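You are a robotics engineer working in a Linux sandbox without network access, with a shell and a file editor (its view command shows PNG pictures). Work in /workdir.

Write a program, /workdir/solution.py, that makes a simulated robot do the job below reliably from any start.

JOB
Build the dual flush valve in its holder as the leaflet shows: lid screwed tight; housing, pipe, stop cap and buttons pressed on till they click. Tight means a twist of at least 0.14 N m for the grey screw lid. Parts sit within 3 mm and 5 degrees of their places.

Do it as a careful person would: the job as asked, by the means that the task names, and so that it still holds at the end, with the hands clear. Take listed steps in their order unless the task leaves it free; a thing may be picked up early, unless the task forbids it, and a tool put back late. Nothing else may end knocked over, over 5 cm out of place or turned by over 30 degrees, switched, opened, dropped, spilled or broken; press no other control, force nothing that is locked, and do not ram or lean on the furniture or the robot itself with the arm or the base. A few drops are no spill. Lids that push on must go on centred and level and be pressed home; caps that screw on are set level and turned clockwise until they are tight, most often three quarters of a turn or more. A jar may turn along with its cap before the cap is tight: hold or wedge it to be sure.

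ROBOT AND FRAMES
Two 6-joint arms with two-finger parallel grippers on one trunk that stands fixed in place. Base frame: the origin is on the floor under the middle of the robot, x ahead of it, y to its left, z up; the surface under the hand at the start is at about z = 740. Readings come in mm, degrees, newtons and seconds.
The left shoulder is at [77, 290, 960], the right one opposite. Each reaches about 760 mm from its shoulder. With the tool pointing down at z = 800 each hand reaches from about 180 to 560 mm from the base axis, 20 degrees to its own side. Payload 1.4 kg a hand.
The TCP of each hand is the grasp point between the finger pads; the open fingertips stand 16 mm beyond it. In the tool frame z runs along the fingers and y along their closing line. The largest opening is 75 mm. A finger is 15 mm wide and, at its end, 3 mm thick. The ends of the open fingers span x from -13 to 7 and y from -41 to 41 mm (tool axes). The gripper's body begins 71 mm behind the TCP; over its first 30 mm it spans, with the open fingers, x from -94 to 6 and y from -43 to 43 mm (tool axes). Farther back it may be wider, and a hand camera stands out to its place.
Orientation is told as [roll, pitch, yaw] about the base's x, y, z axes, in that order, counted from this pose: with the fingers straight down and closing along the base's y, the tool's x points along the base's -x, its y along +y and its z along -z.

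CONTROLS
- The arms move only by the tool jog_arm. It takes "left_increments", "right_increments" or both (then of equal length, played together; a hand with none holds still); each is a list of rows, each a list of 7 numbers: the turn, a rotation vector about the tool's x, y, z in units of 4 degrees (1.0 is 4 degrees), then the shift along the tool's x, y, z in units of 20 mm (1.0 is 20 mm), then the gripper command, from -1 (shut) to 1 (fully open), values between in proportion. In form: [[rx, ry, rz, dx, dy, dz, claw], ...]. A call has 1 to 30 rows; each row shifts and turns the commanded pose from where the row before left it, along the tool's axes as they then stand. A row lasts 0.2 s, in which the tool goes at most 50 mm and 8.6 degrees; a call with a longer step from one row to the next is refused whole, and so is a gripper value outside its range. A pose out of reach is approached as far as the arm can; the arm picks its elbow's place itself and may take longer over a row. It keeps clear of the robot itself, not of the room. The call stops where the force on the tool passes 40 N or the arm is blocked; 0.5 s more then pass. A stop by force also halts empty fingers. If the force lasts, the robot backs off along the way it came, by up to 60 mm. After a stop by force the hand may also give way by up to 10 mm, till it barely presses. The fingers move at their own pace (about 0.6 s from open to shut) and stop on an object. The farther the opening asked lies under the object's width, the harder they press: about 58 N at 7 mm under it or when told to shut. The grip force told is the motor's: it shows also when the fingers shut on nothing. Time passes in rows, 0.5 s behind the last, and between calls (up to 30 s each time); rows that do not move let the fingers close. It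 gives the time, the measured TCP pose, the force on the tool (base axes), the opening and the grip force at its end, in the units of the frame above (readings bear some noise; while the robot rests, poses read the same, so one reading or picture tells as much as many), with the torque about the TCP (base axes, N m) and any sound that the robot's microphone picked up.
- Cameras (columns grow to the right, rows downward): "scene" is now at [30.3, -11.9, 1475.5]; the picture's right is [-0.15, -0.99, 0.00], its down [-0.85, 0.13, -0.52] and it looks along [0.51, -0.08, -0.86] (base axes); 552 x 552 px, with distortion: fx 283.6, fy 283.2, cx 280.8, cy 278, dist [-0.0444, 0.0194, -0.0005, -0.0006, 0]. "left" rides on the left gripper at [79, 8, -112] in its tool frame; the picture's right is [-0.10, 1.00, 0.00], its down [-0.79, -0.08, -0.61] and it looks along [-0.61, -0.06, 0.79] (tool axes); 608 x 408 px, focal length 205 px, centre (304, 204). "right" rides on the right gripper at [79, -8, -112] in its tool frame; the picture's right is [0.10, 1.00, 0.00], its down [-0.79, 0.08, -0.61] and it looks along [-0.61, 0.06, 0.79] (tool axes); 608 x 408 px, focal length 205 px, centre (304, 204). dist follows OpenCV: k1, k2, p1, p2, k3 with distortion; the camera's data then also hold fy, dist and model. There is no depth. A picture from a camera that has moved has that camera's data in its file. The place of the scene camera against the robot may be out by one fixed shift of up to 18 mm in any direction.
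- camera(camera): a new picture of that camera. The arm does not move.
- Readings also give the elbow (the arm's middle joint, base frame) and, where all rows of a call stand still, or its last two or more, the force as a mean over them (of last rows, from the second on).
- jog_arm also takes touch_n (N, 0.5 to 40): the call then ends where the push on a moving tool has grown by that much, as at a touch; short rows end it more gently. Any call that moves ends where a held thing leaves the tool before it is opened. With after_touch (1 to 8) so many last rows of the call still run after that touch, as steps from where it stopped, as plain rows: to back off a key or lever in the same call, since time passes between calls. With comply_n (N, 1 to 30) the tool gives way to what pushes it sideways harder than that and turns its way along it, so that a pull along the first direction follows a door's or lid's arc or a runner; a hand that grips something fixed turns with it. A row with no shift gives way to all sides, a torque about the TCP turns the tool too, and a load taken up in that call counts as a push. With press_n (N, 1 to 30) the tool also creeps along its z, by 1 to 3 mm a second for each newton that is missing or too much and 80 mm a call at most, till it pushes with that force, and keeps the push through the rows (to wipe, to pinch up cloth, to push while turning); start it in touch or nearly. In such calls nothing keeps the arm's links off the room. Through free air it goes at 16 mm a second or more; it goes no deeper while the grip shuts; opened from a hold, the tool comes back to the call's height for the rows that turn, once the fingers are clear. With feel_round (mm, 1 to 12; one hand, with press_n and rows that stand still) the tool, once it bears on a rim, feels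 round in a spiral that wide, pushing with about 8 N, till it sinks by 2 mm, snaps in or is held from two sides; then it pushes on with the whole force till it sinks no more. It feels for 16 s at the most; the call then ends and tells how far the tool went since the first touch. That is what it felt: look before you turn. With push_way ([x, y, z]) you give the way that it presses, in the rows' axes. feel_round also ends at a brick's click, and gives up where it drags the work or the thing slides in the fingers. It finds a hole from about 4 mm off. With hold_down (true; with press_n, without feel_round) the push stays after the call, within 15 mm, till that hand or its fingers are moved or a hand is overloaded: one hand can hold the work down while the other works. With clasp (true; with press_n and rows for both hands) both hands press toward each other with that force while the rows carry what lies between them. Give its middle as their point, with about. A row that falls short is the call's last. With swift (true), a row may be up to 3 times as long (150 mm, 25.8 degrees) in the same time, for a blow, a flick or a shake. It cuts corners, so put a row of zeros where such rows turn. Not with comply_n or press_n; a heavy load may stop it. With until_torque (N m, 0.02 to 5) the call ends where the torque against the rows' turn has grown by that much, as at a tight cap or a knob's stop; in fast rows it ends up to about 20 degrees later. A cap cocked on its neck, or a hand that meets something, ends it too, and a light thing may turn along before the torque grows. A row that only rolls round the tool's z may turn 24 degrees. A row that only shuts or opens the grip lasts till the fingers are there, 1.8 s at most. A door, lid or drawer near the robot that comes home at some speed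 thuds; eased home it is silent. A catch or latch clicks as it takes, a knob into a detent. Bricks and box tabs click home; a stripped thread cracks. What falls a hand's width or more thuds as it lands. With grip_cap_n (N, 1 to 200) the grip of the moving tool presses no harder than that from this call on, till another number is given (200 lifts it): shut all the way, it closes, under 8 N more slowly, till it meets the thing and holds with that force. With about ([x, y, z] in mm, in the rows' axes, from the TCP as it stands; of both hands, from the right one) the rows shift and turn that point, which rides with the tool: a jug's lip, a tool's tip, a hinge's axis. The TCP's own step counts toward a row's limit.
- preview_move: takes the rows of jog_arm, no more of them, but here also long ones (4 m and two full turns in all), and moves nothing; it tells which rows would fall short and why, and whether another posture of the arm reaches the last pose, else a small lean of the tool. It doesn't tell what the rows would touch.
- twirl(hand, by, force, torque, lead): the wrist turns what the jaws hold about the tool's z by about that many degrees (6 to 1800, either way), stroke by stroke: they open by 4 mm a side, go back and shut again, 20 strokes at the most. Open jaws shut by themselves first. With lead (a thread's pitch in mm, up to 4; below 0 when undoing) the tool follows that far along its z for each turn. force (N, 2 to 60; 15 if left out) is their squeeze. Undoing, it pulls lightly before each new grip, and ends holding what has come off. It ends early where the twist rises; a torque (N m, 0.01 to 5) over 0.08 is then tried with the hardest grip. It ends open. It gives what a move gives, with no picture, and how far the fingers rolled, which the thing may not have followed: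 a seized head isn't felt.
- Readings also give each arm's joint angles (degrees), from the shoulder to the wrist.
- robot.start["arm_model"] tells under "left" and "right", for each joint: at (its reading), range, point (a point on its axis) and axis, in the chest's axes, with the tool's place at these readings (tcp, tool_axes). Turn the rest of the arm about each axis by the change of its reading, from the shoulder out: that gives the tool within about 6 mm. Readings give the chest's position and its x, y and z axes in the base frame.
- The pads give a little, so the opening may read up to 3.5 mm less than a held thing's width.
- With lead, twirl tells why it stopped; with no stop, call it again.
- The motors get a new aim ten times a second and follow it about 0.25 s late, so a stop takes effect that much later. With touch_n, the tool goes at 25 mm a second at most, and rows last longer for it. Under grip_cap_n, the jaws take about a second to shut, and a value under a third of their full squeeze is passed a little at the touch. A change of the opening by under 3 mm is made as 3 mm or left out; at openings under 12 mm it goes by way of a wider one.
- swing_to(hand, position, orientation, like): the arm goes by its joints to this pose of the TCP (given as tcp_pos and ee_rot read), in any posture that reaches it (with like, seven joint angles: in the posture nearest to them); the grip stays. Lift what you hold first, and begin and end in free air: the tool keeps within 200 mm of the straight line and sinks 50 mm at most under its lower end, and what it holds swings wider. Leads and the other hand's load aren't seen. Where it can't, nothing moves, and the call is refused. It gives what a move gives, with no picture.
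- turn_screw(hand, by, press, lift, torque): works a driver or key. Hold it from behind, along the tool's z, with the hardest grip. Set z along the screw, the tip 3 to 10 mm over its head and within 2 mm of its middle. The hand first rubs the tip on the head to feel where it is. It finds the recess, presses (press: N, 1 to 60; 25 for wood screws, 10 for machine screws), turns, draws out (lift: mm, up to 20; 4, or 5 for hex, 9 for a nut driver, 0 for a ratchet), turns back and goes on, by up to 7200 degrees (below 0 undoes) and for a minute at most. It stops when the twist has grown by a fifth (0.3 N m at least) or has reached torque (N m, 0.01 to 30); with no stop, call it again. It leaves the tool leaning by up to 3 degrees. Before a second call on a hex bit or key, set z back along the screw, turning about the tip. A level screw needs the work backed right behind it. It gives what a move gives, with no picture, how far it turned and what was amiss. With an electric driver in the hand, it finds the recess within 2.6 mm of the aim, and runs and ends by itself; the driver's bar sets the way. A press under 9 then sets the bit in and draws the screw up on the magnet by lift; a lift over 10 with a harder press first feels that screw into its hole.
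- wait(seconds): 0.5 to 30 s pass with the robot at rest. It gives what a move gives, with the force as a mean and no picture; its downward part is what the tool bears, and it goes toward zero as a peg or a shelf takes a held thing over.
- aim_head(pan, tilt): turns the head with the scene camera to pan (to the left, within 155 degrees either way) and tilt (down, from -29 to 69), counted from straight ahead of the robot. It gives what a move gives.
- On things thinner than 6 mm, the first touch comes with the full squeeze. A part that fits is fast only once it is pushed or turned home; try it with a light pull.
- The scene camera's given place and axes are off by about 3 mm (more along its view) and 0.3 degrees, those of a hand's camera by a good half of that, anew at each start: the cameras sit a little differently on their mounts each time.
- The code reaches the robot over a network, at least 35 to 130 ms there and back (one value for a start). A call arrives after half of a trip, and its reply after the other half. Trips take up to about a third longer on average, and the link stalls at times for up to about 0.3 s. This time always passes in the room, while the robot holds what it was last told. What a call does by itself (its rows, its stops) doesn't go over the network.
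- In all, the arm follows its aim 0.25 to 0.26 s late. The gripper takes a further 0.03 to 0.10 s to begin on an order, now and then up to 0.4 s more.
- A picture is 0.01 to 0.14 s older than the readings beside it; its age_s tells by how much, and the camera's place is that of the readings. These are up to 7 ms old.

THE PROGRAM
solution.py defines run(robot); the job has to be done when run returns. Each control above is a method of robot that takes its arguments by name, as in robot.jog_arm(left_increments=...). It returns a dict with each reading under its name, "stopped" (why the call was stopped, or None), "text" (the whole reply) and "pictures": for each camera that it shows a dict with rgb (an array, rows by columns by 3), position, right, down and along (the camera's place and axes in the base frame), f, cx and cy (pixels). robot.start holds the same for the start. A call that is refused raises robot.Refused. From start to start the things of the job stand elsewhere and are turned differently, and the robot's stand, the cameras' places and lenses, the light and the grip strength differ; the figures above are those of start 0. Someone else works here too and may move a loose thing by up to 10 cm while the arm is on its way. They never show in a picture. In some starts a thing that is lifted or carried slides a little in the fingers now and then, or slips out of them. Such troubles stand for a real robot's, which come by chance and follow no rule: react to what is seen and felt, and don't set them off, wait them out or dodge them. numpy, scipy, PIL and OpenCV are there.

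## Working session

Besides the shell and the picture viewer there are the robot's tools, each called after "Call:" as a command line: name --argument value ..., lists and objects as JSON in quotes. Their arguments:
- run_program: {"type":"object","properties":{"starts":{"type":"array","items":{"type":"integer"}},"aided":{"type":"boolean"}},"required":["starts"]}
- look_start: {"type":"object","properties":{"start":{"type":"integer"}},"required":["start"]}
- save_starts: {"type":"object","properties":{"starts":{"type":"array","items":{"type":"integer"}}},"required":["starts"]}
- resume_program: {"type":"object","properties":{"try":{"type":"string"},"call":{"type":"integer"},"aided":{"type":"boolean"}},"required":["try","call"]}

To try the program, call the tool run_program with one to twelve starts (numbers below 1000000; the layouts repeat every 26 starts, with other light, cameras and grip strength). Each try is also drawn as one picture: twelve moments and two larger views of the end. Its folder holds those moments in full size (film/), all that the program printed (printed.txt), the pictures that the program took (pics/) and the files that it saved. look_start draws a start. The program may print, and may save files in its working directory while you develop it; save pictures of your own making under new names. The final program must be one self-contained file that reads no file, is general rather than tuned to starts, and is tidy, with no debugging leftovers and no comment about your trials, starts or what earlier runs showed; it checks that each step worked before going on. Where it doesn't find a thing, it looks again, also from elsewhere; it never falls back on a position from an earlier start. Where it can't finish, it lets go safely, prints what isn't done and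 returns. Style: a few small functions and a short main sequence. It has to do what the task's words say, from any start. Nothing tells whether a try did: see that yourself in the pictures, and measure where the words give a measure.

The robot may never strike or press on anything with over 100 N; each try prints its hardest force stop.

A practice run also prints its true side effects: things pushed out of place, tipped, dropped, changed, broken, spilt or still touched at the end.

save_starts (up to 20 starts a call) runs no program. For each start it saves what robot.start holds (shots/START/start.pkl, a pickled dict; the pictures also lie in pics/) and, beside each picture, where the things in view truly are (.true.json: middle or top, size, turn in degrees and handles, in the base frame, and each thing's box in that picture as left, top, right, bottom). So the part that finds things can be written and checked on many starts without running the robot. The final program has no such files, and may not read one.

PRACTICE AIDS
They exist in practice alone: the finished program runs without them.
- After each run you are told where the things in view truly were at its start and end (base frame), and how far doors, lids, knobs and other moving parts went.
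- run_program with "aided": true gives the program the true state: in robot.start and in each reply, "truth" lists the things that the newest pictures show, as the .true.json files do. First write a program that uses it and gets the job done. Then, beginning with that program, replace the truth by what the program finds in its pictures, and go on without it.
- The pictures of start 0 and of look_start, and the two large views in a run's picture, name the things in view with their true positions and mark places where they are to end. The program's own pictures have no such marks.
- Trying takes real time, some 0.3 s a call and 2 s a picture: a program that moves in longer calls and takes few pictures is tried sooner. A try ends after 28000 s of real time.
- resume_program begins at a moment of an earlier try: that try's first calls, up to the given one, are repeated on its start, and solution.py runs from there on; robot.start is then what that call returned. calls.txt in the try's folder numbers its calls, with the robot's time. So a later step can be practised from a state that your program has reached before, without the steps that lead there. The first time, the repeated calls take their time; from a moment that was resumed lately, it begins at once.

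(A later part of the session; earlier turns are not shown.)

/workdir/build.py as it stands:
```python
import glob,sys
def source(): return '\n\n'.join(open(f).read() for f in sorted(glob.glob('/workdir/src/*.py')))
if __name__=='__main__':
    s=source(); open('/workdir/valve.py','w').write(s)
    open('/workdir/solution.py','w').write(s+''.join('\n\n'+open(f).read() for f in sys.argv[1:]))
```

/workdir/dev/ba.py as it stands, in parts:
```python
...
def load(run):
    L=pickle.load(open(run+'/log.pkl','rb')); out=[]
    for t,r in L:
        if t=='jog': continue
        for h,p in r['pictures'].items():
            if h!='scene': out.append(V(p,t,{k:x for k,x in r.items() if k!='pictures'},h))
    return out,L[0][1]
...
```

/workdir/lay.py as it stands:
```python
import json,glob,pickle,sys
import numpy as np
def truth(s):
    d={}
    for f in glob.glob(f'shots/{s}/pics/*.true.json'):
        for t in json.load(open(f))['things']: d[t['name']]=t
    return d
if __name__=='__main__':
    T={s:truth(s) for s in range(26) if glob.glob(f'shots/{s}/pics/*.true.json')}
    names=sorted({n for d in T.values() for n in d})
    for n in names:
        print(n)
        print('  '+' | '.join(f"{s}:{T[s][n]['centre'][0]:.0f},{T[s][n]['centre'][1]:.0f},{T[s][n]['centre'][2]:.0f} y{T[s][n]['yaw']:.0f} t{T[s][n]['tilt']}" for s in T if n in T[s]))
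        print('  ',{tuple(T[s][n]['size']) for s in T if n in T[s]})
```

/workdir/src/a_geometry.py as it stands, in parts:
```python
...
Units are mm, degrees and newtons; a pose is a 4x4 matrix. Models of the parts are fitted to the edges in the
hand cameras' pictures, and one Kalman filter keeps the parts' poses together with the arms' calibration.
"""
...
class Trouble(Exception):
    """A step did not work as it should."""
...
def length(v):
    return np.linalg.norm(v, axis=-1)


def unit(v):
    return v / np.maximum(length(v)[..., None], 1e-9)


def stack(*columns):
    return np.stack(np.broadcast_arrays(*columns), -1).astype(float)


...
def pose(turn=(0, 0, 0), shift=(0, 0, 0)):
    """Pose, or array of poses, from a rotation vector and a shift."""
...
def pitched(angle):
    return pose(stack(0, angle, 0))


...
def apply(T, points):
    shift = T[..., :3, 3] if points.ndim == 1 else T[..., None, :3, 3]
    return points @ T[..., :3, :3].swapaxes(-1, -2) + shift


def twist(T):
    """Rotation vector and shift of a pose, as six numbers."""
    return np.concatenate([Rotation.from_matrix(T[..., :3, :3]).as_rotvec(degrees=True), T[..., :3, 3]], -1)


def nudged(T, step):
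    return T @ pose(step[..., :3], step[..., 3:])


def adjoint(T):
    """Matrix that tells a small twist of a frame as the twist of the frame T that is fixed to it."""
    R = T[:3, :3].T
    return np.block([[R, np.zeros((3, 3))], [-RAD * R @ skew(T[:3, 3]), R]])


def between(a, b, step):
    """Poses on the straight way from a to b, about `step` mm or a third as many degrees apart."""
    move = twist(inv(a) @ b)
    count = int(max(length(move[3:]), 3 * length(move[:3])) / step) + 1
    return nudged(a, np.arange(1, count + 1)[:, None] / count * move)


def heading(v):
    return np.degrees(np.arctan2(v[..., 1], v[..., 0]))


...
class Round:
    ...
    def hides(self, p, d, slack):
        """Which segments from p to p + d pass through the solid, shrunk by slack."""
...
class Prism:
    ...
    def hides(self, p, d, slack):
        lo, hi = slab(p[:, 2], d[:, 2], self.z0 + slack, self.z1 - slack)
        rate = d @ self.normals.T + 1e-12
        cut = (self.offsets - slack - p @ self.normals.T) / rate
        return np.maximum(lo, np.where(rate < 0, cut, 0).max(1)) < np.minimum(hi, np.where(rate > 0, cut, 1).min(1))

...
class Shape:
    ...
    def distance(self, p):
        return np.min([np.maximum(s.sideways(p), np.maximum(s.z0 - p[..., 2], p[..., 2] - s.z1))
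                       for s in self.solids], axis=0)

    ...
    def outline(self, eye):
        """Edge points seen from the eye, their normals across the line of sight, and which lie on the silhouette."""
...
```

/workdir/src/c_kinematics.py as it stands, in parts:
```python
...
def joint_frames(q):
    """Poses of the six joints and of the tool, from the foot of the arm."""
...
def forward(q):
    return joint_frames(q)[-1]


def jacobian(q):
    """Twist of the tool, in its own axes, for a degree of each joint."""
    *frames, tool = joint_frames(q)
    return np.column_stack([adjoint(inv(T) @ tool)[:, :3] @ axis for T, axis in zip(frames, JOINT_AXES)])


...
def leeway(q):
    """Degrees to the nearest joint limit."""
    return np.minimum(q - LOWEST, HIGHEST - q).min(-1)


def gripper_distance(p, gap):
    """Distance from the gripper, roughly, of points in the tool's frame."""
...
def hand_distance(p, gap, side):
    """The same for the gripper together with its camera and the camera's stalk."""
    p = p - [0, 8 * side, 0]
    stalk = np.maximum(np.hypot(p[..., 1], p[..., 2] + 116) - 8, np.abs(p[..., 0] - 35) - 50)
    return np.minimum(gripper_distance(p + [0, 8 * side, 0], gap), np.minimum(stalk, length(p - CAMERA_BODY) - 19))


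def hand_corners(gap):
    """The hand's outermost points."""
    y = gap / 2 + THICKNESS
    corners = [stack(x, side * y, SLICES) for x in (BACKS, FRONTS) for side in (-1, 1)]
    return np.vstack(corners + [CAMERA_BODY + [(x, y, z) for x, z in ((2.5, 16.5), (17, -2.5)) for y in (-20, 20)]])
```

```bash
cd /workdir && cat > src/d_filter.py <<'E'
# ---------------------------------------------------------------- estimation

class Frame:
    """A pose, and its twist for a change of the filter's state."""

    def __init__(self, T, J):
        self.T, self.J = T, J

    def __matmul__(self, other):
        return Frame(self.T @ other.T, adjoint(other.T) @ self.J + other.J)

    def inverse(self):
        return Frame(inv(self.T), -adjoint(inv(self.T)) @ self.J)


class Filter:
    """Kalman filter over the errors of its members' estimates."""

    def __init__(self):
        self.cov, self.members = np.zeros((0, 0)), []

    def join(self, member, sigmas):
        member.slots = slice(len(self.cov), len(self.cov) + len(sigmas))
        self.cov = block_diag(self.cov, np.diag(np.square(sigmas)))
        self.members.append(member)

    def spread(self, frame):
        return frame.J @ self.cov @ frame.J.T

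    def update(self, frame, info, pull, noise=0):
        """Takes in a measurement of the frame's twist: its information matrix, and that times the twist."""
        shared = self.cov @ frame.J.T
        gain = shared @ inv(np.eye(6) + info @ (frame.J @ shared + noise))
        self.cov = self.cov - gain @ info @ shared.T
        self.cov = (self.cov + self.cov.T) / 2
        for member in self.members:
            member.nudge(gain[member.slots] @ pull)

    def expect(self, frame, T, sigmas):
        """Takes in that the frame is known to lie at T."""
        info = np.diag(1 / np.square(sigmas))
        self.update(frame, info, info @ twist(inv(frame.T) @ T))

    def redefine(self, slots, J, noise):
        """Some slots become a linear function of the state, plus noise."""
        F = np.eye(len(self.cov))
        F[slots] = J
        self.cov = F @ self.cov @ F.T
        self.cov[slots, slots] += noise


class Link:
    """A pose that the filter estimates."""

    def __init__(self, kalman, T, sigmas):
        self.kalman, self.local = kalman, T
        kalman.join(self, sigmas)

    def nudge(self, step):
        self.local = nudged(self.local, step)

    def own(self):
        return Frame(self.local, np.eye(len(self.kalman.cov))[self.slots])


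class Body(Link):
    """What is believed about a part: where it is, and which arm holds it."""

    def __init__(self, kalman, part):
        super().__init__(kalman, None, np.zeros(6))
        self.part, self.shape = part, part.shape
        self.arm, self.mounted, self.score = None, False, 0.0

    @property
    def known(self):
        return self.local is not None

    @property
    def T(self):
        return self.arm.tool @ self.local if self.arm else self.local

    @property
    def centre(self):
        return apply(self.T, self.shape.middle)

    def frame(self):
        return self.arm.frame() @ self.own() if self.arm else self.own()

    def noise(self, T, sigmas):
        """Covariance of the twist at T, for errors in the outer frame's axes about the part's middle."""
        A = adjoint(at(*-apply(T, self.shape.middle)) @ T)
        return A @ np.diag(np.square(sigmas)) @ A.T

    def put(self, T, sigmas):
        self.local, self.arm = T, None
        self.kalman.redefine(self.slots, 0, self.noise(T, sigmas))

    def loosen(self, sigmas):
        self.kalman.cov[self.slots, self.slots] += self.noise(self.local, sigmas)

    def hand_to(self, arm):
        """From now on the part moves with this arm, or with none."""
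        frame = arm.frame().inverse() @ self.frame() if arm else self.frame()
        self.local, self.arm = frame.T, arm
        self.kalman.redefine(self.slots, frame.J, 0)

    def forget(self):
        self.local, self.arm, self.mounted, self.score = None, None, False, 0.0
E
cat > src/e_arm.py <<'E'
# ---------------------------------------------------------------- moving an arm

def camera_pose(shot):
    axes = np.column_stack([shot['right'], shot['down'], shot['along']])
    return pose(Rotation.from_matrix(axes).as_rotvec(degrees=True), shot['position'])


def joint_line(a, b, step):
    """Joint angles from a to b, with the tool going about `step` mm from one to the next."""
    tools = forward(np.linspace(a, b, 9))
    moves = twist(inv(tools[:-1]) @ tools[1:])
    count = int(8 * np.maximum(length(moves[:, 3:]), 5.5 * length(moves[:, :3])).max() / step) + 1
    return np.linspace(a, b, count + 1)[1:]


class Arm:
    """One arm: its calibration, and moves that make up for the friction in its soft joints."""

    PLAY = 0.12  # how far a joint's true angle strays from the calibrated one

    def __init__(self, robot, kalman, name):
        self.robot, self.kalman, self.name = robot, kalman, name
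        self.side = 1 if name == 'left' else -1
        self.read(robot.start)
        self.aim, self.seen_at = self.q, self.q
        self.opening, self.load = WIDEST, None
        self.way, self.sag = np.zeros(6), np.zeros(6)
        self.friction = np.array([0.38, 1.4, 0.55, 0.4, 0.3, 0.4])
        self.foot = Link(kalman, at(60, 300 * self.side, 960), [0.5] * 3 + [8] * 3)
        mount = inv(self.foot.local @ forward(self.q)) @ camera_pose(robot.start['pictures'][name])
        self.mount = Link(kalman, mount, [0.2] * 3 + [1.3] * 3)
        self.errors = np.zeros((5, 6))
        kalman.join(self, np.r_[[1, 1, 1, 3, 2, 2], np.repeat([1, 0.7, 0.15, self.PLAY], 6)])

    def read(self, reply):
        a = reply[self.name + '_joint angles']
        self.q = np.array([-self.side * a[0], a[1], a[3], a[4], self.side * (a[5] - 90), self.side * a[6]])
        self.gap = reply[self.name + '_finger_gap']

    def causes(self, q):
        """What each joint's error is proportional to: offset, gravity, gearing, backlash and chance."""
        upper, lower, hand = (np.radians(np.cumsum(q[..., 1:4], -1) - [0, 104, 180])[..., i] for i in range(3))
        wrist = -0.12 * np.sin(hand)
        elbow = wrist + 0.25 * np.cos(lower)
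        gravity = stack(0, elbow + 0.45 * np.sin(upper), elbow, wrist, 0, 0)
        return stack(1, gravity, np.radians(q - [0, 40, 70, 60, 0, 0]), self.way, 1)

    def error(self, q):
        return (self.causes(q) * self.errors.T).sum(-1)

    def nudge(self, step):
        self.errors = self.errors + step.reshape(5, 6)

    def tool_at(self, q):
        return self.foot.local @ forward(q + self.error(q))

    def joints_for(self, T):
        """What the joints read when the tool truly is at T."""
        q = inverse(inv(self.foot.local) @ T)
        return q - self.error(q - self.errors[0])

    @property
    def tool(self):
        return self.tool_at(self.q)

    def frame(self):
        q = self.q + self.error(self.q)
        J = np.zeros((6, len(self.kalman.cov)))
        J[:, self.slots] = np.hstack([jacobian(q) * cause for cause in self.causes(self.q).T])
        return self.foot.own() @ Frame(forward(q), J)

    def refresh(self):
        """The chance errors are drawn anew as far as the arm has moved."""
        keep = np.exp(-np.abs(self.q - self.seen_at).max() / 3 - 0.05)
        slots = slice(self.slots.stop - 6, self.slots.stop)
        self.kalman.redefine(slots, keep * np.eye(len(self.kalman.cov))[slots],
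                             (1 - keep ** 2) * self.PLAY ** 2 * np.eye(6))
        self.errors[-1] *= keep
        self.seen_at = self.q

    def send(self, aims, rest=0, **options):
        """Plays commanded joint angles, one for each row, and returns the text of the replies."""
        path = [self.aim]
        for aim in np.clip(aims, LOWEST - [0, 1, 4, 0.5, 0.5, 0.5], HIGHEST + 0.5):
            path += list(joint_line(path[-1], aim, 44))
        path, text = np.array(path + path[-1:] * rest), ''
        for first in range(0, len(path) - 1, 30):
            piece = path[first:first + 31]
            tools = forward(piece)
            rows = twist(inv(tools[:-1]) @ tools[1:]) / [4, 4, 4, 20, 20, 20]
            rows = np.c_[rows, np.full(len(rows), 2 * self.opening / WIDEST - 1)]
            reply = self.robot.jog_arm(**{self.name + '_increments': rows.tolist()}, **options)
            self.read(reply)
            self.aim, text = piece[-1], text + reply['text']
            if reply['stopped']:
                self.resume()
                raise Trouble(reply['stopped'])
        return text

    def resume(self):
        """After a stop the commanded pose is unknown: sets it just over where the tool is."""
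        T = at(60, 300 * self.side, 965) @ forward(self.q)
        angles = Rotation.from_matrix((T @ pitched(180))[:3, :3]).as_euler('xyz', degrees=True)
        self.aim = inverse(at(z=5) @ forward(self.q))
        self.read(self.robot.swing_to(hand=self.name, position=T[:3, 3].tolist(), orientation=angles.tolist()))

    def follow(self, path, rest=2, push=0, **options):
        """Takes the joints through the path, each led by its friction; `push` adds to the commanded angles."""
        start, before, last, aims = self.q, self.way, self.q, []
        for q in path:
            moves = np.abs(q - last) > [0.07, 0.1, 0.12, 0.15, 0.15, 0.3]
            self.way, last = np.where(moves, np.sign(q - last), self.way), np.where(moves, q, last)
            aims.append(q + self.sag + self.friction * self.way)
        text = self.send(np.array(aims) + push, rest, **options)
        self.last_move = (last != start, before * self.way < 0, np.abs(path[-1] - start).max() < 5, path[-1])
        return text

    def glide(self, path, rest=2):
        """The same through free air, where what is left to go tells the joints' sag and friction."""
        self.follow(path, rest)
        moved, turned, short, goal = self.last_move
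        miss = np.where(moved, goal - self.q, 0).clip(-1.5, 1.5)
        share = 0.5 * (turned & short)
        self.friction = (self.friction + share * miss * self.way).clip(0.15, 2.4)
        self.sag = (self.sag + (1 - share) * miss).clip(-2.5, 2.5)

    def line(self, T, step):
        return self.joints_for(between(self.tool, T, step))

    def settle(self, T, within=0.8, step=12):
        """Goes straight to T, and corrects until the readings agree."""
        for _ in range(5):
            miss = twist(inv(T) @ self.tool)
            if length(miss[3:]) < within and length(miss[:3]) < within:
                break
            self.glide(self.line(T, step))
E
cat > src/f_vision.py <<'E'
# ---------------------------------------------------------------- pictures

# Colours as log(red / green), log(green / blue) and a small share of the log brightness against the table's.
COLOURS = {'wood': (0.21, 0.39, -0.02), 'black': (0.06, 0.04, -0.17), 'grey': (0.02, 0.02, -0.07),
           'white': (0.01, 0.03, 0.02), 'red': (0.85, 0.12, 0), 'blue': (-0.32, -0.34, -0.04),
           'green': (-0.35, 0.45, -0.04), 'yellow': (0.13, 0.82, 0.02)}
SHADES = {'black': {'grey': 0.3}, 'grey': {'white': 0.7, 'black': 0.6}, 'white': {'grey': 0.7},
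          'chrome': {'white': 1, 'grey': 1, 'black': 0.9}}
NORMAL_SAMPLES = np.random.default_rng(1).normal(size=(1500, 6)) * np.linspace(0, 1.5, 1500)[:, None] ** 0.5


def sample(image, uv):
    """Values of the image at pixel positions; zero outside it."""
    flat = uv.reshape(-1, 2).astype(np.float32)
    padded = np.resize(flat, (len(flat) // 256 + 1, 256, 2))
    values = cv2.remap(image, padded, None, cv2.INTER_LINEAR).reshape(-1, *image.shape[2:])
    return values[:len(flat)].reshape(uv.shape[:-1] + image.shape[2:])


def thinned(items, count):
    return items[::len(items) // count + 1]


@lru_cache(maxsize=None)
def gripper_depth(arm, gap, focal, width, height):
    """For each pixel of a hand camera, how far it sees before it meets its own gripper."""
    u, v = np.meshgrid(np.arange(1, width, 2) - width / 2, np.arange(1, height, 2) - height / 2)
    rays, depth = stack(u / focal, v / focal, 1), np.full(u.shape, 1e4, np.float32)
    near = (np.abs(rays[..., 0]) < 1) & (rays[..., 1] > -0.3)
    steps = np.arange(60.0, 160, 2)
    inside = gripper_distance(apply(arm.mount.local, rays[near][:, None] * steps[:, None]), gap) < 1.5
    depth[near] = np.where(inside.any(1), steps[inside.argmax(1)], 1e4)
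    return cv2.resize(depth, (width, height), interpolation=cv2.INTER_NEAREST)


@dataclass
class Edges:
    """Edge points of a model as a camera should see them."""
    points: np.ndarray   # in the part's frame
    pixels: np.ndarray
    normals: np.ndarray  # in the picture
    outer: np.ndarray    # which lie on the silhouette
    J: np.ndarray        # pixels along the normal for a twist of the part
    share: float         # how much of the silhouette is in view


@dataclass
class Fit:
    T: np.ndarray        # the part's pose in the camera's frame
    info: np.ndarray
    pull: np.ndarray
    score: float


class Picture:
    """A hand camera's picture, to which models are fitted. Poses are in the camera's frame."""

    def __init__(self, shot, arm):
        self.focal, self.centre = shot['f'], np.array([shot['cx'], shot['cy']]) - 0.5
        self.rgb = cv2.GaussianBlur(shot['rgb'].astype(np.float32), (0, 0), 0.6)
        self.depth = gripper_depth(arm, round(arm.gap), self.focal, *self.rgb.shape[1::-1]).copy()
        self.depth[:3] = self.depth[-3:] = self.depth[:, :3] = self.depth[:, -3:] = 0
        self.faint = (3 + 0.05 * self.rgb.mean(2, keepdims=True))
        self.dx, self.dy = (cv2.Scharr(self.rgb, -1, *order) / 32 / self.faint for order in ((1, 0), (0, 1)))
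        self.classes, self.maps = self.classify(), {}

    def classify(self):
        """Each pixel's chance of being of each colour. The grey gripper serves as the white reference."""
        logs = np.log(self.rgb + 4)
        hue = -np.diff(logs, axis=2)
        hue -= np.median(hue[-78:-8, 250:360], axis=(0, 1))
        wood = length(hue - COLOURS['wood'][:2]) < 0.12
        light = np.median(logs[wood, 0]) if wood.sum() > 500 else np.log(170)
        values = np.dstack([hue, 0.15 * (logs.max(2) - light)])
        chances = {name: np.exp(-length(values - np.float32(c)) / 0.035) + 1e-30 for name, c in COLOURS.items()}
        total = sum(chances.values())
        return {name: (chance / total).astype(np.float32) for name, chance in chances.items()}

    def tint(self, colour, blur=0.7):
        if (colour, blur) not in self.maps:
            shades = {**SHADES.get(colour, {}), colour: 1}
            chance = sum(share * self.classes[name] for name, share in shades.items() if name in self.classes)
            self.maps[colour, blur] = cv2.GaussianBlur(chance, (0, 0), blur)
        return self.maps[colour, blur]

    def directions(self, blur):
        """The edges' directions, as doubled angles so that dark-light and light-dark agree."""
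        if blur not in self.maps:
            xx, yy, xy = (self.dx ** 2).sum(2), (self.dy ** 2).sum(2), (self.dx * self.dy).sum(2)
            field = np.dstack([xx - yy, 2 * xy]) / (xx + yy + 1.5)[..., None]
            self.maps[blur] = cv2.GaussianBlur(field, (0, 0), blur)
        return self.maps[blur]

    def project(self, points):
        return points[..., :2] / np.maximum(points[..., 2:], 1) * self.focal + self.centre

    def in_view(self, points, others=()):
        seen = (points[..., 2] > 30) & (points[..., 2] < sample(self.depth, self.project(points).round()))
        for shape, T in others:
            if seen.any() and length(np.cross(unit(points[seen]), apply(T, shape.middle))).min() < shape.reach:
                seen[seen] = ~shape.hides(apply(inv(T), points[seen]), inv(T)[:3, 3], -0.5)
        return seen

    def edges(self, shape, T, others):
        p, normal, outer = shape.outline(inv(T)[:3, 3])
        points, N = apply(T, p), normal @ T[:3, :3].T
        pixels, seen = self.project(points), self.in_view(points, others)
        share = seen[outer].mean() if outer.any() else 0.0
        inner, rim = np.flatnonzero(seen & ~outer), np.flatnonzero(seen & outer)
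        if len(inner) and len(rim):
            apart, nearest = cKDTree(pixels[rim]).query(pixels[inner])
            seen[inner[(apart < 3) & (np.abs((N[rim[nearest]] * N[inner]).sum(1)) > 0.7)]] = False
        p, N, normal = p[seen], N[seen], normal[seen]
        rate = normal * self.focal / (points[seen, 2] * length(N[:, :2]))[:, None]
        return Edges(p, pixels[seen], unit(N[:, :2]), outer[seen], np.c_[RAD * np.cross(p, rate), rate], share)

    def peaks(self, edges, span):
        """Offsets along each normal at which the picture has an edge, and how clear each is."""
        offsets = np.arange(-span, span + 0.1, 0.5)
        uv = edges.pixels[:, None] + offsets[:, None] * edges.normals[:, None]
        dx, dy, nx, ny = sample(self.dx, uv), sample(self.dy, uv), *edges.normals.T[..., None, None]
        across, along = cv2.GaussianBlur(length(dx * nx + dy * ny), (3, 1), 0), length(dx * ny - dy * nx)
        left, middle, right = across[:, :-2], across[:, 1:-1], across[:, 2:]
        peak = (middle > left) & (middle >= right) & (middle > 2 * along[:, 1:-1])
        offsets = offsets[1:-1] + peak * 0.25 * (left - right) / np.minimum(left + right - 2 * middle, -1e-6)
        return offsets, peak * middle ** 2 / (middle ** 2 + 1)

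    def coloured(self, part, T):
        """Points of the part that should show its colour. Chrome mirrors the table except on top."""
        cloud = part.shape.cloud
        if part.colour == 'chrome':
            cloud = cloud[cloud[:, 2] > cloud[:, 2].max() - 1.5]
        return cloud[:120]

    def search(self, part, T, cov, edges, others):
        """The best of many poses drawn about T, in ever closer rounds."""
        keep = thinned(np.flatnonzero(edges.outer), 110), thinned(np.flatnonzero(~edges.outer), 50)
        keep = np.concatenate(keep)
        points, normals = edges.points[keep], edges.normals[keep]
        doubled = np.c_[normals[:, 0] ** 2 - normals[:, 1] ** 2, 2 * normals.prod(1)] / len(keep)
        inside = self.coloured(part, T)
        inside = inside[self.in_view(apply(T, inside), others)][:40]
        draws = NORMAL_SAMPLES @ np.linalg.cholesky(cov).T * [1, 1, part.symmetry > 0, 1, 1, 1]
        spread, best, size = np.sqrt(((edges.J @ cov) * edges.J).sum(1).mean()), np.zeros(6), 1.0
        while spread * size > 1.2:
            blur = float(np.clip(np.round(spread * size / 3), 1, 6))
            steps = best + size * draws
            poses = nudged(T, steps)
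            score = (sample(self.directions(blur), self.project(apply(poses, points))) * doubled).sum((1, 2))
            score *= 1 + 0.5 * blur
            if len(inside):
                score += sample(self.tint(part.colour, blur), self.project(apply(poses, inside))).mean(1)
            best = steps[np.argmax(score - 0.004 * ((steps @ inv(cov)) * steps).sum(1))]
            size /= 2.5
        return best

    def fit(self, part, guess, cov, others):
        """Fits the model to the picture's edges, from a guess with this covariance. None if too little shows."""
        T, prior = guess, inv(cov)
        for span, sigma in ((0, 0), (4, 1.6), (3, 0.9), (2.5, 0.6)):
            edges = self.edges(part.shape, T, others)
            if edges.share < 0.2 or edges.outer.sum() < 6:
                return None
            if not span:
                T = nudged(T, self.search(part, T, cov, edges, others))
                continue
            offsets, clear = self.peaks(edges, span)
            J, step = np.c_[edges.J, edges.outer], np.zeros(7)
            trust = np.where(edges.outer, 1, 0.5) * min(0.3, 50 / len(J)) / sigma ** 2
            off = np.r_[twist(inv(guess) @ T), 0]
            stiff = block_diag(prior, 1 / 0.2 ** 2)
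            for _ in range(5):
                near = clear * np.exp(-0.5 * ((offsets - (J @ step)[:, None]) / sigma) ** 2)
                found = near.sum(1) / (near.sum(1) + 0.25)
                miss = (near * offsets).sum(1) / (near.sum(1) + 1e-9)
                info, pull = (J.T * found * trust) @ J, J.T @ (found * trust * miss)
                step = np.linalg.solve(info + stiff, pull - stiff @ off)
            T = nudged(T, step[:6])
        spill = info[:6, 6] / (info[6, 6] + stiff[6, 6])
        info, pull = info[:6, :6] - np.outer(spill, info[6, :6]), pull[:6] - spill * pull[6]
        inside = apply(T, self.coloured(part, T))
        inside = inside[self.in_view(inside, others)]
        colour = sample(self.tint(part.colour), self.project(inside)).mean() if len(inside) else 0.5
        support = np.average(found, weights=np.where(edges.outer, 1, 0.4)) / 0.75
        self.detail = (support, colour, edges.share)
        return Fit(T, info, pull + info @ off[:6], support * min(1, colour / 0.7))
E
cat > src/g_world.py <<'E'
# ---------------------------------------------------------------- finding and following the parts

SEEN = 0.55  # least score of a fit that counts as having seen the part
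GRID = stack(*np.meshgrid(np.arange(100.0, 900, 5), np.arange(-750.0, 750, 5), indexing='ij'), TABLE)


def resting(part, tilt, roll=0.0, height=0.0):
    """The part's pose on the table at this tilt, with its middle over the origin."""
    T = pitched(tilt) @ at(yaw=roll)
    middle = apply(T, part.shape.middle) if tilt % 180 else np.zeros(3)
    lowest = apply(T, part.shape.rows[:, :3])[:, 2].min() - 0.4 if tilt else 0
    return at(-middle[0], -middle[1], TABLE + height - lowest) @ T


def likely_poses(part):
    """The ways in which the part may stand or lie at the start."""
    if part is HOUSING:
        rests = [resting(part, 90, roll) for roll in (0, 30, 60)]
        return [at(yaw=yaw) @ T for T in rests for yaw in range(0, 360, 15)] + [resting(part, 0)]
    height = {WASHER: 16, PIPE: 8}.get(part, 0)
    poses = [resting(part, 0, yaw, height) for yaw in range(0, max(part.symmetry, 1), 15)]
    return poses + [at(yaw=yaw) @ resting(part, 97) for yaw in range(0, 360, 15) if part is TUBE]


class World:
    """The two arms and all that is believed about the things on the table."""

    def __init__(self, robot):
        self.robot, self.kalman = robot, Filter()
        self.arms = [Arm(robot, self.kalman, name) for name in ('left', 'right')]
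        self.bodies = {part: Body(self.kalman, part) for part in [HOLDER] + STEPS}
        self.bare = np.zeros(GRID.shape[:2], np.float32)

    def known(self):
        return sorted((body for body in self.bodies.values() if body.known), key=lambda body: -body.shape.reach)

    def others(self, body, camera):
        return [(other.shape, inv(camera) @ other.T) for other in self.known() if other is not body]

    def shoot(self, arm):
        reply = self.robot.camera(camera=arm.name)
        arm.read(reply)
        arm.refresh()
        return Picture(reply['pictures'][arm.name], arm)

    def track(self, arm, picture, body):
        """Fits the body where it is believed to be, and takes the fit in if it is good. Returns the score."""
        camera = arm.frame() @ arm.mount.own()
        frame = camera.inverse() @ body.frame()
        if length(apply(frame.T, body.shape.middle)) > 300 + 8 * body.shape.reach:
            return None
        rough = np.diag(np.square([8 / body.shape.reach] * 3 + [0.15] * 3))
        fit = picture.fit(body.part, frame.T, self.kalman.spread(frame) + rough, self.others(body, camera.T))
        if fit and fit.score > SEEN:
            self.kalman.update(frame, fit.info, fit.pull, rough)
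        return fit and fit.score

    def candidates(self, picture, camera, body, poses, where):
        """The few poses on the table that best suit the colours: the part's own inside, the table's all round."""
        part, found, view = body.part, [], inv(camera)
        tint = picture.tint(part.colour) * (picture.depth > 1e3)
        wood = np.maximum(picture.tint('wood'), 0.5 * (picture.depth < 1e3)).astype(np.float32)
        for T in poses:
            inside = apply(T, picture.coloured(part, T)[:48])
            spots = where - [0, 0, TABLE]
            for count in (3, 10):
                chance = sample(tint, picture.project(apply(view, spots[:, None] + inside[:count]))).mean(1)
                spots = spots[chance > 0.45]
            if not len(spots):
                continue
            ways = at(yaw=np.arange(0, 360, 22.5))[:, :3, 0]
            around = inside[(inside @ ways.T).argmax(0)] + 9 * ways
            score = (sample(tint, picture.project(apply(view, spots[:, None] + inside))).mean(1)
                     + 0.7 * sample(wood, picture.project(apply(view, spots[:, None] + around))).mean(1))
            found += [(score[i], at(*spots[i]) @ T) for i in np.argsort(-score)[:12]]
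        best = []
        for score, T in sorted(found, key=lambda item: -item[0]):
            marks = apply(T, part.shape.cloud[:12])
            if score > 0.95 and all(length(marks - other).mean() > 4 + 0.15 * part.shape.reach for other, _ in best):
                best.append((marks, T))
            if len(best) == 6:
                break
        return [T for _, T in best]

    def find(self, arm, picture, body, poses):
        """Searches the picture for the part, and takes the best fit if it beats what is believed."""
        camera = arm.frame() @ arm.mount.own()
        where = GRID[length(GRID - camera.T[:3, 3]) < 380 + 6 * body.shape.reach]
        others = self.others(body, camera.T)
        doubt = np.sqrt(np.diag(self.kalman.spread(camera)))
        fits = []
        for T in self.candidates(picture, camera.T, body, poses, where):
            sight = apply(T, body.shape.middle) - camera.T[:3, 3]
            ray = np.r_[0, 0, 0, sight @ T[:3, :3] / sight[2] * doubt[3:].max()]
            cov = body.noise(T, [0.7 * doubt[:3].max()] * 2 + [7, 4, 4, 1]) + np.outer(ray, ray)
            cov[2, 2] += 100 * (body.part is HOUSING)
            fit = picture.fit(body.part, inv(camera.T) @ T, cov, others)
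            if fit:
                fits.append((fit.score * min(1, picture.detail[2] / 0.7), fit, T))
        score, fit, T = max(fits, key=lambda item: item[0], default=(0, None, None))
        if score < max(SEEN + 0.1, body.score + 0.03):
            return False
        seen = camera.T @ fit.T
        body.put(seen, [5] * 3 + [50] * 3)
        body.score = score
        frame = camera.inverse() @ body.frame()
        self.kalman.update(frame, fit.info, np.zeros(6), np.diag([0.05] * 6))
        return True
E
python build.py && python -c "import valve"
```

```text
(no output)
```

```bash
cd /workdir && python - <<'E'
import re
s=open('src/f_vision.py').read()
s=s.replace("""        T, prior = guess, inv(cov)
""","""        cov = cov + np.diag([0, 0, 400 * (part.symmetry == 0), 0, 0, 0])
        T, prior = guess, inv(cov)
""")
s=s.replace("""    score: float

""","""    score: float
    share: float

""")
s=s.replace("support * min(1, colour / 0.7))","support * min(1, colour / 0.7), edges.share)")
open('src/f_vision.py','w').write(s)
s=open('src/g_world.py').read()
i=s.index("    def find(self")
s=s[:i]+'''    def rivals(self, body, T):
        """The bodies that this one would overlap at T."""
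        cloud = apply(T, body.shape.cloud[:150])
        return [other for other in self.known() if other is not body
                and length(other.centre - cloud.mean(0)) < other.shape.reach + body.shape.reach
                and (other.shape.distance(apply(inv(other.T), cloud)) < 3).mean() > 0.1]

    def find(self, arm, picture, body, poses):
        """Searches the picture for the part, and takes the best fit if it beats what is believed."""
        camera = arm.frame() @ arm.mount.own()
        doubt = np.sqrt(np.diag(self.kalman.spread(camera)))
        where = GRID[length(GRID - camera.T[:3, 3]) < 380 + 6 * body.shape.reach]
        best = (max(SEEN + 0.1, body.score + 0.03), None, None)
        for T in self.candidates(picture, camera.T, body, poses, where):
            rivals = self.rivals(body, T)
            sight = apply(T, body.shape.middle) - camera.T[:3, 3]
            ray = np.r_[0, 0, 0, sight @ T[:3, :3] / sight[2] * min(doubt[3:].max(), 3 + 5 * doubt[:3].max())]
            cov = body.noise(T, [0.7 * doubt[:3].max()] * 2 + [7, 4, 4, 1]) + np.outer(ray, ray)
            cov[2, 2] += 100 * (body.part is HOUSING)
            fit = picture.fit(body.part, inv(camera.T) @ T, cov, self.others([body] + rivals, camera.T))
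            score = fit.score * min(1, 0.3 + fit.share) if fit else 0
            if score > max([best[0]] + [other.score + 0.05 + other.mounted for other in rivals]):
                best = (score, fit, T)
        if best[1] is None:
            return False
        body.score, fit, T = best
        for other in self.rivals(body, T):
            other.forget()
        body.put(T, [0.3, 0.3, 10, 50, 50, 0.4])
        self.kalman.cov[body.slots, body.slots][2, 2] += 200 * (body.part is HOUSING)
        self.kalman.update(camera.inverse() @ body.frame(), fit.info, fit.pull, 0.05 * np.eye(6))
        return True

    def look(self, arm, seek=()):
        """Takes a picture, follows what is known and searches for the parts in `seek`. Returns the scores."""
        picture = self.shoot(arm)
        scores = {body.part: self.track(arm, picture, body) for body in self.known()}
        for part in seek:
            self.find(arm, picture, self.bodies[part], likely_poses(part))
        return scores
'''
s=s.replace('''    def others(self, body, camera):
        return [(other.shape, inv(camera) @ other.T) for other in self.known() if other is not body]''','''    def others(self, but, camera):
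        return [(other.shape, inv(camera) @ other.T) for other in self.known() if other not in but]''').replace("self.others(body, camera.T))\n        if fit and","self.others([body], camera.T))\n        if fit and")
open('src/g_world.py','w').write(s)
E
cat > /tmp/a.py <<'E'
import sys; sys.path.insert(0,'/workdir')
from valve import *
import pickle,time,json,glob
np.set_printoptions(suppress=True,precision=2,linewidth=200)
class R:
    def __init__(s,n): s.start=pickle.load(open(f'shots/{n}/start.pkl','rb'))
    def camera(s,camera): return s.start
from lay import truth
for n in range(26):
    w=World(R(n)); t=time.time(); out=[]
    for a in w.arms:
        sc=w.look(a,[HOLDER]); b=w.bodies[HOLDER]
        out.append((b.T[:3,3],round(float(heading(b.T[:3,0]))),round(b.score,2),sc.get(HOLDER)) if b.known else None)
    lf=truth(n).get('valve leaflet')
    print(n,out,round(time.time()-t,1), apply(inv(b.T),np.array(lf['centre'])) if lf and b.known else '')
E
python build.py; python /tmp/a.py 2>&1 | sed 's/np.float[0-9]*//g;s/array//g'
```

```text
Traceback (most recent call last):
  File "/tmp/a.py", line 12, in <module>
    sc=w.look(a,[HOLDER]); b=w.bodies[HOLDER]
  File "/workdir/valve.py", line 966, in look
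    self.find(arm, picture, self.bodies[part], likely_poses(part))
    ~~~~~~~~~^^^^^^^^^^^^^^^^^^^^^^^^^^^^^^^^^^^^^^^^^^^^^^^^^^^^^
  File "/workdir/valve.py", line 958, in find
    self.kalman.update(camera.inverse() @ body.frame(), fit.info, fit.pull, 0.05 * np.eye(6))
    ~~~~~~~~~~~~~~~~~~^^^^^^^^^^^^^^^^^^^^^^^^^^^^^^^^^^^^^^^^^^^^^^^^^^^^^^^^^^^^^^^^^^^^^^^
  File "/workdir/valve.py", line 442, in update
    member.nudge(gain[member.slots] @ pull)
    ~~~~~~~~~~~~^^^^^^^^^^^^^^^^^^^^^^^^^^^
  File "/workdir/valve.py", line 465, in nudge
    self.local = nudged(self.local, step)
                 ~~~~~~^^^^^^^^^^^^^^^^^^
  File "/workdir/valve.py", line 75, in nudged
    return T @ pose(step[..., :3], step[..., 3:])
           ~~^~~~~~~~~~~~~~~~~~~~~~~~~~~~~~~~~~~~
ValueError: matmul: Input operand 0 does not have enough dimensions (has 0, gufunc core with signature (n?,k),(k,m?)->(n?,m?) requires 1)
```

```bash
cd /workdir && python - <<'E'
s=open('src/d_filter.py').read()
s=s.replace("""        self.local = nudged(self.local, step)
""","""        if self.local is not None:
            self.local = nudged(self.local, step)
""")
open('src/d_filter.py','w').write(s)
E
python build.py; python /tmp/a.py 2>&1 | sed 's/np.float[0-9]*//g;s/array//g'
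```

```text
0 [(([450.68, -49.65, 740.  ]), -90, (0.87), None), (([447.23, -47.75, 740.  ]), -90, (0.87), (0.8747336180025974))] 1.6 
1 [(([459.04, -37.75, 740.  ]), 94, (0.77), None), (([441.67, -41.94, 739.99]), -87, (0.84), (0.7293066016352364))] 1.3 
2 [None, (([ 440.57, -152.27,  740.  ]), -93, (0.8), None)] 1.2 
3 [(([454.3 ,   5.97, 740.  ]), -87, (0.82), None), (([439.  ,   1.4 , 740.01]), -89, (0.82), (0.7985740596349316))] 1.3 
4 [(([400.95,   0.12, 739.99]), -89, (0.81), None), (([399.61,   1.22, 739.99]), -90, (0.81), (0.7726335584688094))] 1.2 
5 [(([ 499.75, -150.75,  740.  ]), 90, (0.69), None), (([ 500.65, -153.24,  740.  ]), 89, (0.69), (0.6847583905430545))] 1.1 
6 [(([447.15, -58.75, 740.01]), 85, (0.73), None), (([463.16, -51.32, 739.99]), -92, (0.8), (0.7086200882662589))] 1.3 
7 [(([445.27,  47.34, 740.  ]), -91, (0.81), None), (([445.64,  52.97, 740.  ]), -90, (0.85), (0.8458883343137068))] 1.3 
8 [(([ 486.58, -211.03,  740.  ]), -93, (0.71), None), (([ 486.58, -211.03,  740.  ]), -93, (0.71), None)] 1.0 
9 [(([454.9 , -92.78, 740.  ]), 93, (0.71), None), (([448.6 , -98.13, 740.01]), 92, (0.71), (0.6544095046628463))] 1.3 [  34.96 -280.92  133.18]
10 [(([495.28,  -9.07, 740.  ]), -92, (0.75), None), (([505.29,   1.02, 739.99]), -90, (0.82), (0.8250586483791141))] 1.1 
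11 [(([439.37, -56.56, 740.01]), -92, (0.82), None), (([440.79, -51.9 , 740.01]), -91, (0.82), (0.7899520801043978))] 1.3 
12 [None, None] 0.9 
13 [(([483.22, -71.7 , 740.  ]), -96, (0.72), None), (([509.21, -51.08, 740.  ]), -91, (0.79), (0.7971373467125046))] 1.2 
14 [(([ 453.81, -100.9 ,  740.  ]), 91, (0.76), None), (([451.49, -95.68, 739.99]), -89, (0.8), (0.6818763989019638))] 1.3 
15 [None, None] 0.8 
16 [None, (([474.4 , -83.14, 740.  ]), 94, (0.66), None)] 1.0 
17 [None, None] 1.3 
18 [(([448.9 , -54.09, 740.  ]), -91, (0.88), None), (([444.65, -52.27, 740.  ]), -90, (0.88), (0.8459625300637978))] 1.3 
19 [None, None] 0.9 
20 [(([458.94, -45.2 , 740.  ]), 94, (0.72), None), (([445.22, -45.2 , 739.99]), 92, (0.72), (0.7629342881659075))] 1.3 
21 [None, (([ 495.29, -205.99,  740.  ]), -91, (0.78), None)] 1.3 
22 [(([503.77, -92.76, 740.  ]), -89, (0.85), None), (([496.96, -95.27, 740.  ]), -89, (0.85), (0.7817043476372348))] 1.3 
23 [None, (([431.36, 155.09, 739.99]), -89, (0.74), None)] 1.0 
24 [None, (([ 509.01, -104.8 ,  739.99]), 89, (0.73), None)] 1.0 
25 [(([386.8 ,  -3.19, 740.  ]), -91, (0.82), None), (([400. ,  -3.1, 740. ]), -90, (0.82), (0.8223811349889854))] 1.4 
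```

```bash
cd /workdir && cat > src/h_paths.py <<'E'
# ---------------------------------------------------------------- room to move

def leaflet_cloud():
    """The leaning leaflet with some room to spare, in the holder's frame."""
    x, z = np.meshgrid(np.arange(-290.0, 260, 12), np.arange(0.0, 280, 12))
    return stack(x, 175 + 0.55 * z, z).reshape(-1, 3)


class Room:
    """Everything that a moving arm has to keep clear of."""

    def __init__(self, world, *but):
        clouds = [apply(body.T, body.shape.cloud) for body in world.known() if body not in but and not body.arm]
        holder = world.bodies[HOLDER]
        if holder.known:
            clouds.append(apply(holder.T, leaflet_cloud()))
        self.points = np.vstack(clouds + [np.zeros((1, 3))])
        self.tree = cKDTree(self.points)

    def nearest(self, points):
        return self.tree.query(points, distance_upper_bound=100)[0].clip(0, 100)

    def for_hand(self, arm, tools, gap):
        """How far the hand is from the nearest thing on the table, for each pose."""
        corners = apply(tools, hand_corners(gap))
        low, high = corners.min(1) - 25, corners.max(1) + 25
        points = self.points[((self.points > low.min(0)) & (self.points < high.max(0))).all(1)]
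        which, point = np.nonzero(((points > low[:, None]) & (points < high[:, None])).all(2))
        local = np.einsum('ni,nij->nj', points[point] - tools[which, :3, 3], tools[which, :3, :3])
        clear = np.full(len(tools), 25.0)
        np.minimum.at(clear, which, hand_distance(local, gap, arm.side))
        return clear

    def for_arm(self, arm, q, gap):
        """The same for the forearm and the wrist, and between the hand and the robot's trunk."""
        _, _, elbow, wrist, knuckle, _, tool = (arm.foot.local @ T for T in joint_frames(q))
        line = np.linspace(elbow[:, :3, 3], wrist[:, :3, 3], 5, axis=1)
        spots = np.concatenate([line, apply(knuckle, np.array([(0.0, 0, 0), (65, 0, 0)]))], 1)
        corners = apply(tool, hand_corners(gap))
        trunk = np.maximum(corners[..., 0] - 125, np.maximum(np.abs(corners[..., 1]) - 380, 880 - corners[..., 2]))
        return np.minimum(self.nearest(spots).min(1) - 45, trunk.min(1))

    def clearance(self, arm, q):
        """Least room about the arm and its load, for each set of joint angles."""
        tools, gap = arm.tool_at(q), max(arm.gap, arm.opening)
        clear = [self.for_hand(arm, tools, gap), self.for_arm(arm, q, gap), hand_height(tools, gap)]
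        if arm.load:
            points = apply(tools @ arm.load.local, arm.load.shape.cloud[:100])
            clear += [self.nearest(points).min(1) - 3, points[..., 2].min(1) - TABLE]
        return np.min(clear, axis=0)


def hand_height(tools, gap):
    return apply(tools, hand_corners(gap))[..., 2].min(-1) - TABLE


def raised(q):
    """The same posture lifted by ever more, from the shoulder alone or drawn in as well."""
    lifts = [(0, 0, 0)] + [(-lift, 0, 0) for lift in (7, 15, 25, 38)] + [(-1.6 * lift, lift, 0) for lift in (9, 18, 30)]
    return [(q + np.r_[0, lift, 0, 0]).clip(LOWEST, HIGHEST) for lift in lifts]


def route(world, arm, goal):
    """Joint angles on a way to the goal that keeps clear of everything, lifting no more than is needed."""
    room, start = Room(world), arm.q
    ends = arm.tool_at(np.array([start, goal]))[:, :3, 3]
    allowed = room.clearance(arm, np.array([start, goal])) - 2

    def shortfall(a, b):
        q = joint_line(a, b, 20)
        away = length(arm.tool_at(q)[:, None, :3, 3] - ends)
        return max(0, (np.minimum(24, (allowed + 0.25 * away).min(1)) - room.clearance(arm, q)).max())

    ups = [(shortfall(start, q), i, q) for i, q in enumerate(raised(start))]
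    downs = [(shortfall(goal, q), i, q) for i, q in enumerate(raised(goal))]
    best = (np.inf, None)
    for up, down in sorted(((u, d) for u in ups for d in downs),
                           key=lambda ud: abs(ud[0][2] - start).sum() + abs(ud[1][2] - goal).sum()):
        if max(up[0], down[0]) < best[0]:
            best = min(best, (max(up[0], down[0], shortfall(up[2], down[2])), [start, up[2], down[2], goal]),
                       key=lambda item: item[0])
    if best[0] > 12:
        raise Trouble('there is no clear way for the arm')
    legs = [joint_line(a, b, 32) for a, b in zip(best[1], best[1][1:]) if np.any(a != b)]
    return np.vstack([np.vstack([leg, leg[-1]]) for leg in legs] or [goal])


def park(world, arm):
    """Folds the arm away to its own side."""
    folded = np.array([50 * arm.side, -5, 98, 72, 0, 0])
    if np.abs(arm.q - folded).max() > 6:
        arm.follow(route(world, arm, folded), rest=0)


def travel(world, arm, q):
    for other in world.arms:
        if other is not arm:
            park(world, other)
    arm.glide(route(world, arm, q))


def viewpoint(world, arm, target, distance, turn=0):
    """Joint angles from which the hand camera sees the target, as steeply as may be. None if there are none."""
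    offset, tilt, far = (a.ravel() for a in np.meshgrid(np.arange(-90, 91, 15), np.arange(-10, 51, 5), (1, 1.2, 1.4)))
    tools = at(*target, heading(target - arm.foot.local[:3, 3]) + offset) @ pitched(180 - tilt)
    tools = tools @ pose(shift=-arm.mount.local[:3, 3] - distance * far[:, None] * unit(np.array([-0.22, 0, 1])))
    q = arm.joints_for(tools)
    cost = np.abs(tilt + 8) + 70 * far + 0.3 * np.abs(offset - turn)
    room = Room(world)
    for i in np.argsort(cost):
        if leeway(q[i]) > 4 and room.clearance(arm, q[i:i + 1])[0] > 24:
            return q[i]
    return None
E
cat > dev/log.py <<'E'
import pickle, time
class Logged:
    def __init__(s,robot):
        s.r=robot; s.start=robot.start; s.Refused=robot.Refused; s.log=[('start',{},robot.start)]
    def __getattr__(s,name):
        def call(**kw):
            r=getattr(s.r,name)(**kw); s.log.append((name,kw,r)); return r
        return call
    def save(s): pickle.dump(s.log,open('log.pkl','wb'))
np.set_printoptions(suppress=True,precision=2,linewidth=200)
E
cat > dev/e6.py <<'E'
def run(robot):
    robot=Logged(robot)
    try:
        w=World(robot); H=w.bodies[HOLDER]; L,R=w.arms
        def view(arm,p,d,turn=0):
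            q=viewpoint(w,arm,np.array(p,float),d,turn)
            if q is None: print('no view',p); return
            travel(w,arm,q); robot.log.append(('way',arm.way.copy(),None)); s=w.look(arm,[HOLDER])
            print(arm.name,np.round(p),s.get(HOLDER),round(H.score,2),H.known and H.T[:3,3],H.known and round(heading(H.T[:3,0])),arm.q-q)
        for a in w.arms: w.look(a,[HOLDER])
        view(R,[400,-100,740],300)
        for a,x,y,turn in ((R,0,0,-30),(R,230,90,0),(R,230,-110,30),(R,0,130,30),(L,0,0,30),(L,-230,90,0),(L,-230,-110,-30),(L,0,-130,-30)):
            T=H.T@at(yaw=0 if H.T[0,1]>0 else 180)
            view(a,apply(T,np.array([x,y,0.])),290,turn)
        print([ (t['name'],apply(inv(T),np.array(t['centre'])),t['yaw']-heading(T[:3,0]),t['size']) for t in {t['name']:t for n,k,r in robot.log if r for t in r.get('truth',[])}.values() if 'leaf' in t['name']])
    finally: robot.save()
E
python build.py dev/log.py dev/e6.py
```

```text
(no output)
```

Call:
run_program --starts '[26,41]' --aided true

```text
start 26: the program crashed; ended at 0 s after 1 calls; force stops 0; side effects: none; picture: runs/009_start26/film.png
truly, at the start (base frame, mm): valve seat middle [490.0, 115.0, 798.0], turned -4.0 degrees; red seal washer middle [459.0, -197.0, 758.0], turned -84.0 degrees; grey lift tube middle [555.0, -251.0, 788.0], turned 42.0 degrees; blue float middle [376.0, -215.0, 755.0], turned 30.0 degrees; steel ring weight middle [309.0, -414.0, 744.0], turned -40.0 degrees; green float middle [310.0, -197.0, 754.0], turned 138.0 degrees; white valve housing middle [398.0, 234.0, 768.0], turned 95.0 degrees; black overflow pipe middle [470.0, -309.0, 808.0], turned -84.0 degrees; yellow stop cap middle [320.0, -279.0, 747.0], turned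 -55.0 degrees; grey screw lid middle [333.0, -87.0, 751.0], turned 86.0 degrees; large flush button middle [359.0, 47.0, 748.0], turned -158.0 degrees; small flush button middle [581.0, 237.0, 748.0], turned -117.0 degrees; peg board middle [465.0, -254.0, 757.0], turned -84.0 degrees
truly, at the end (base frame, mm): valve seat middle [490.0, 115.0, 798.0], turned -4.0 degrees; red seal washer middle [459.0, -197.0, 758.0], turned -84.0 degrees; grey lift tube middle [555.0, -251.0, 788.0], turned 42.0 degrees; blue float middle [376.0, -215.0, 755.0], turned 30.0 degrees; steel ring weight middle [309.0, -414.0, 744.0], turned -40.0 degrees; green float middle [310.0, -197.0, 754.0], turned 138.0 degrees; white valve housing middle [398.0, 234.0, 768.0], turned 95.0 degrees; black overflow pipe middle [470.0, -309.0, 808.0], turned -84.0 degrees; yellow stop cap middle [320.0, -279.0, 747.0], turned -55.0 degrees; grey screw lid middle [333.0, -87.0, 751.0], turned 86.0 degrees; large flush button middle [359.0, 47.0, 748.0], turned -158.0 degrees; small flush button middle [581.0, 237.0, 748.0], turned -117.0 degrees; peg board middle [465.0, -254.0, 757.0], turned -84.0 degrees
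Traceback (most recent call last):
  File "solution.py", line 1107, in run
    for a in w.arms: w.look(a,[HOLDER])
                     ~~~~~~^^^^^^^^^^^^
  File "solution.py", line 964, in look
    picture = self.shoot(arm)
  File "solution.py", line 886, in shoot
    arm.read(reply)
    ~~~~~~~~^^^^^^^
  File "solution.py", line 552, in read
    a = reply[self.name + '_joint angles']
        ~~~~~^^^^^^^^^^^^^^^^^^^^^^^^^^^^^
KeyError: 'left_joint angles'

start 41: the program crashed; ended at 0 s after 1 calls; force stops 0; side effects: none; picture: runs/009_start41/film.png
truly, at the start (base frame, mm): valve seat middle [559.0, -239.0, 798.0], turned 24.0 degrees; red seal washer middle [364.0, -303.0, 758.0], turned -135.0 degrees; grey lift tube middle [326.0, -491.0, 788.0], turned 52.0 degrees; blue float middle [429.0, -355.0, 755.0], turned 131.0 degrees; steel ring weight middle [312.0, -36.0, 744.0], turned -104.0 degrees; green float middle [242.0, -121.0, 754.0], turned -58.0 degrees; white valve housing middle [476.0, 41.0, 768.0], turned 136.0 degrees; black overflow pipe middle [284.0, -383.0, 808.0], turned -135.0 degrees; yellow stop cap middle [316.0, -216.0, 747.0], turned 53.0 degrees; grey screw lid middle [673.0, 219.0, 751.0], turned -104.0 degrees; large flush button middle [722.0, -110.0, 748.0], turned 100.0 degrees; small flush button middle [544.0, -89.0, 748.0], turned -33.0 degrees; peg board middle [323.0, -344.0, 757.0], turned -135.0 degrees
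truly, at the end (base frame, mm): valve seat middle [559.0, -239.0, 798.0], turned 24.0 degrees; red seal washer middle [364.0, -303.0, 758.0], turned -135.0 degrees; grey lift tube middle [326.0, -491.0, 788.0], turned 52.0 degrees; blue float middle [429.0, -355.0, 755.0], turned 131.0 degrees; steel ring weight middle [312.0, -36.0, 744.0], turned -104.0 degrees; green float middle [242.0, -121.0, 754.0], turned -58.0 degrees; white valve housing middle [476.0, 41.0, 768.0], turned 136.0 degrees; black overflow pipe middle [284.0, -383.0, 808.0], turned -135.0 degrees; yellow stop cap middle [316.0, -216.0, 747.0], turned 53.0 degrees; grey screw lid middle [673.0, 219.0, 751.0], turned -104.0 degrees; large flush button middle [722.0, -110.0, 748.0], turned 100.0 degrees; small flush button middle [544.0, -89.0, 748.0], turned -33.0 degrees; peg board middle [323.0, -344.0, 757.0], turned -135.0 degrees
Traceback (most recent call last):
  File "solution.py", line 1107, in run
    for a in w.arms: w.look(a,[HOLDER])
                     ~~~~~~^^^^^^^^^^^^
  File "solution.py", line 964, in look
    picture = self.shoot(arm)
  File "solution.py", line 886, in shoot
    arm.read(reply)
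    ~~~~~~~~^^^^^^^
  File "solution.py", line 552, in read
    a = reply[self.name + '_joint angles']
        ~~~~~^^^^^^^^^^^^^^^^^^^^^^^^^^^^^
KeyError: 'left_joint angles'
```

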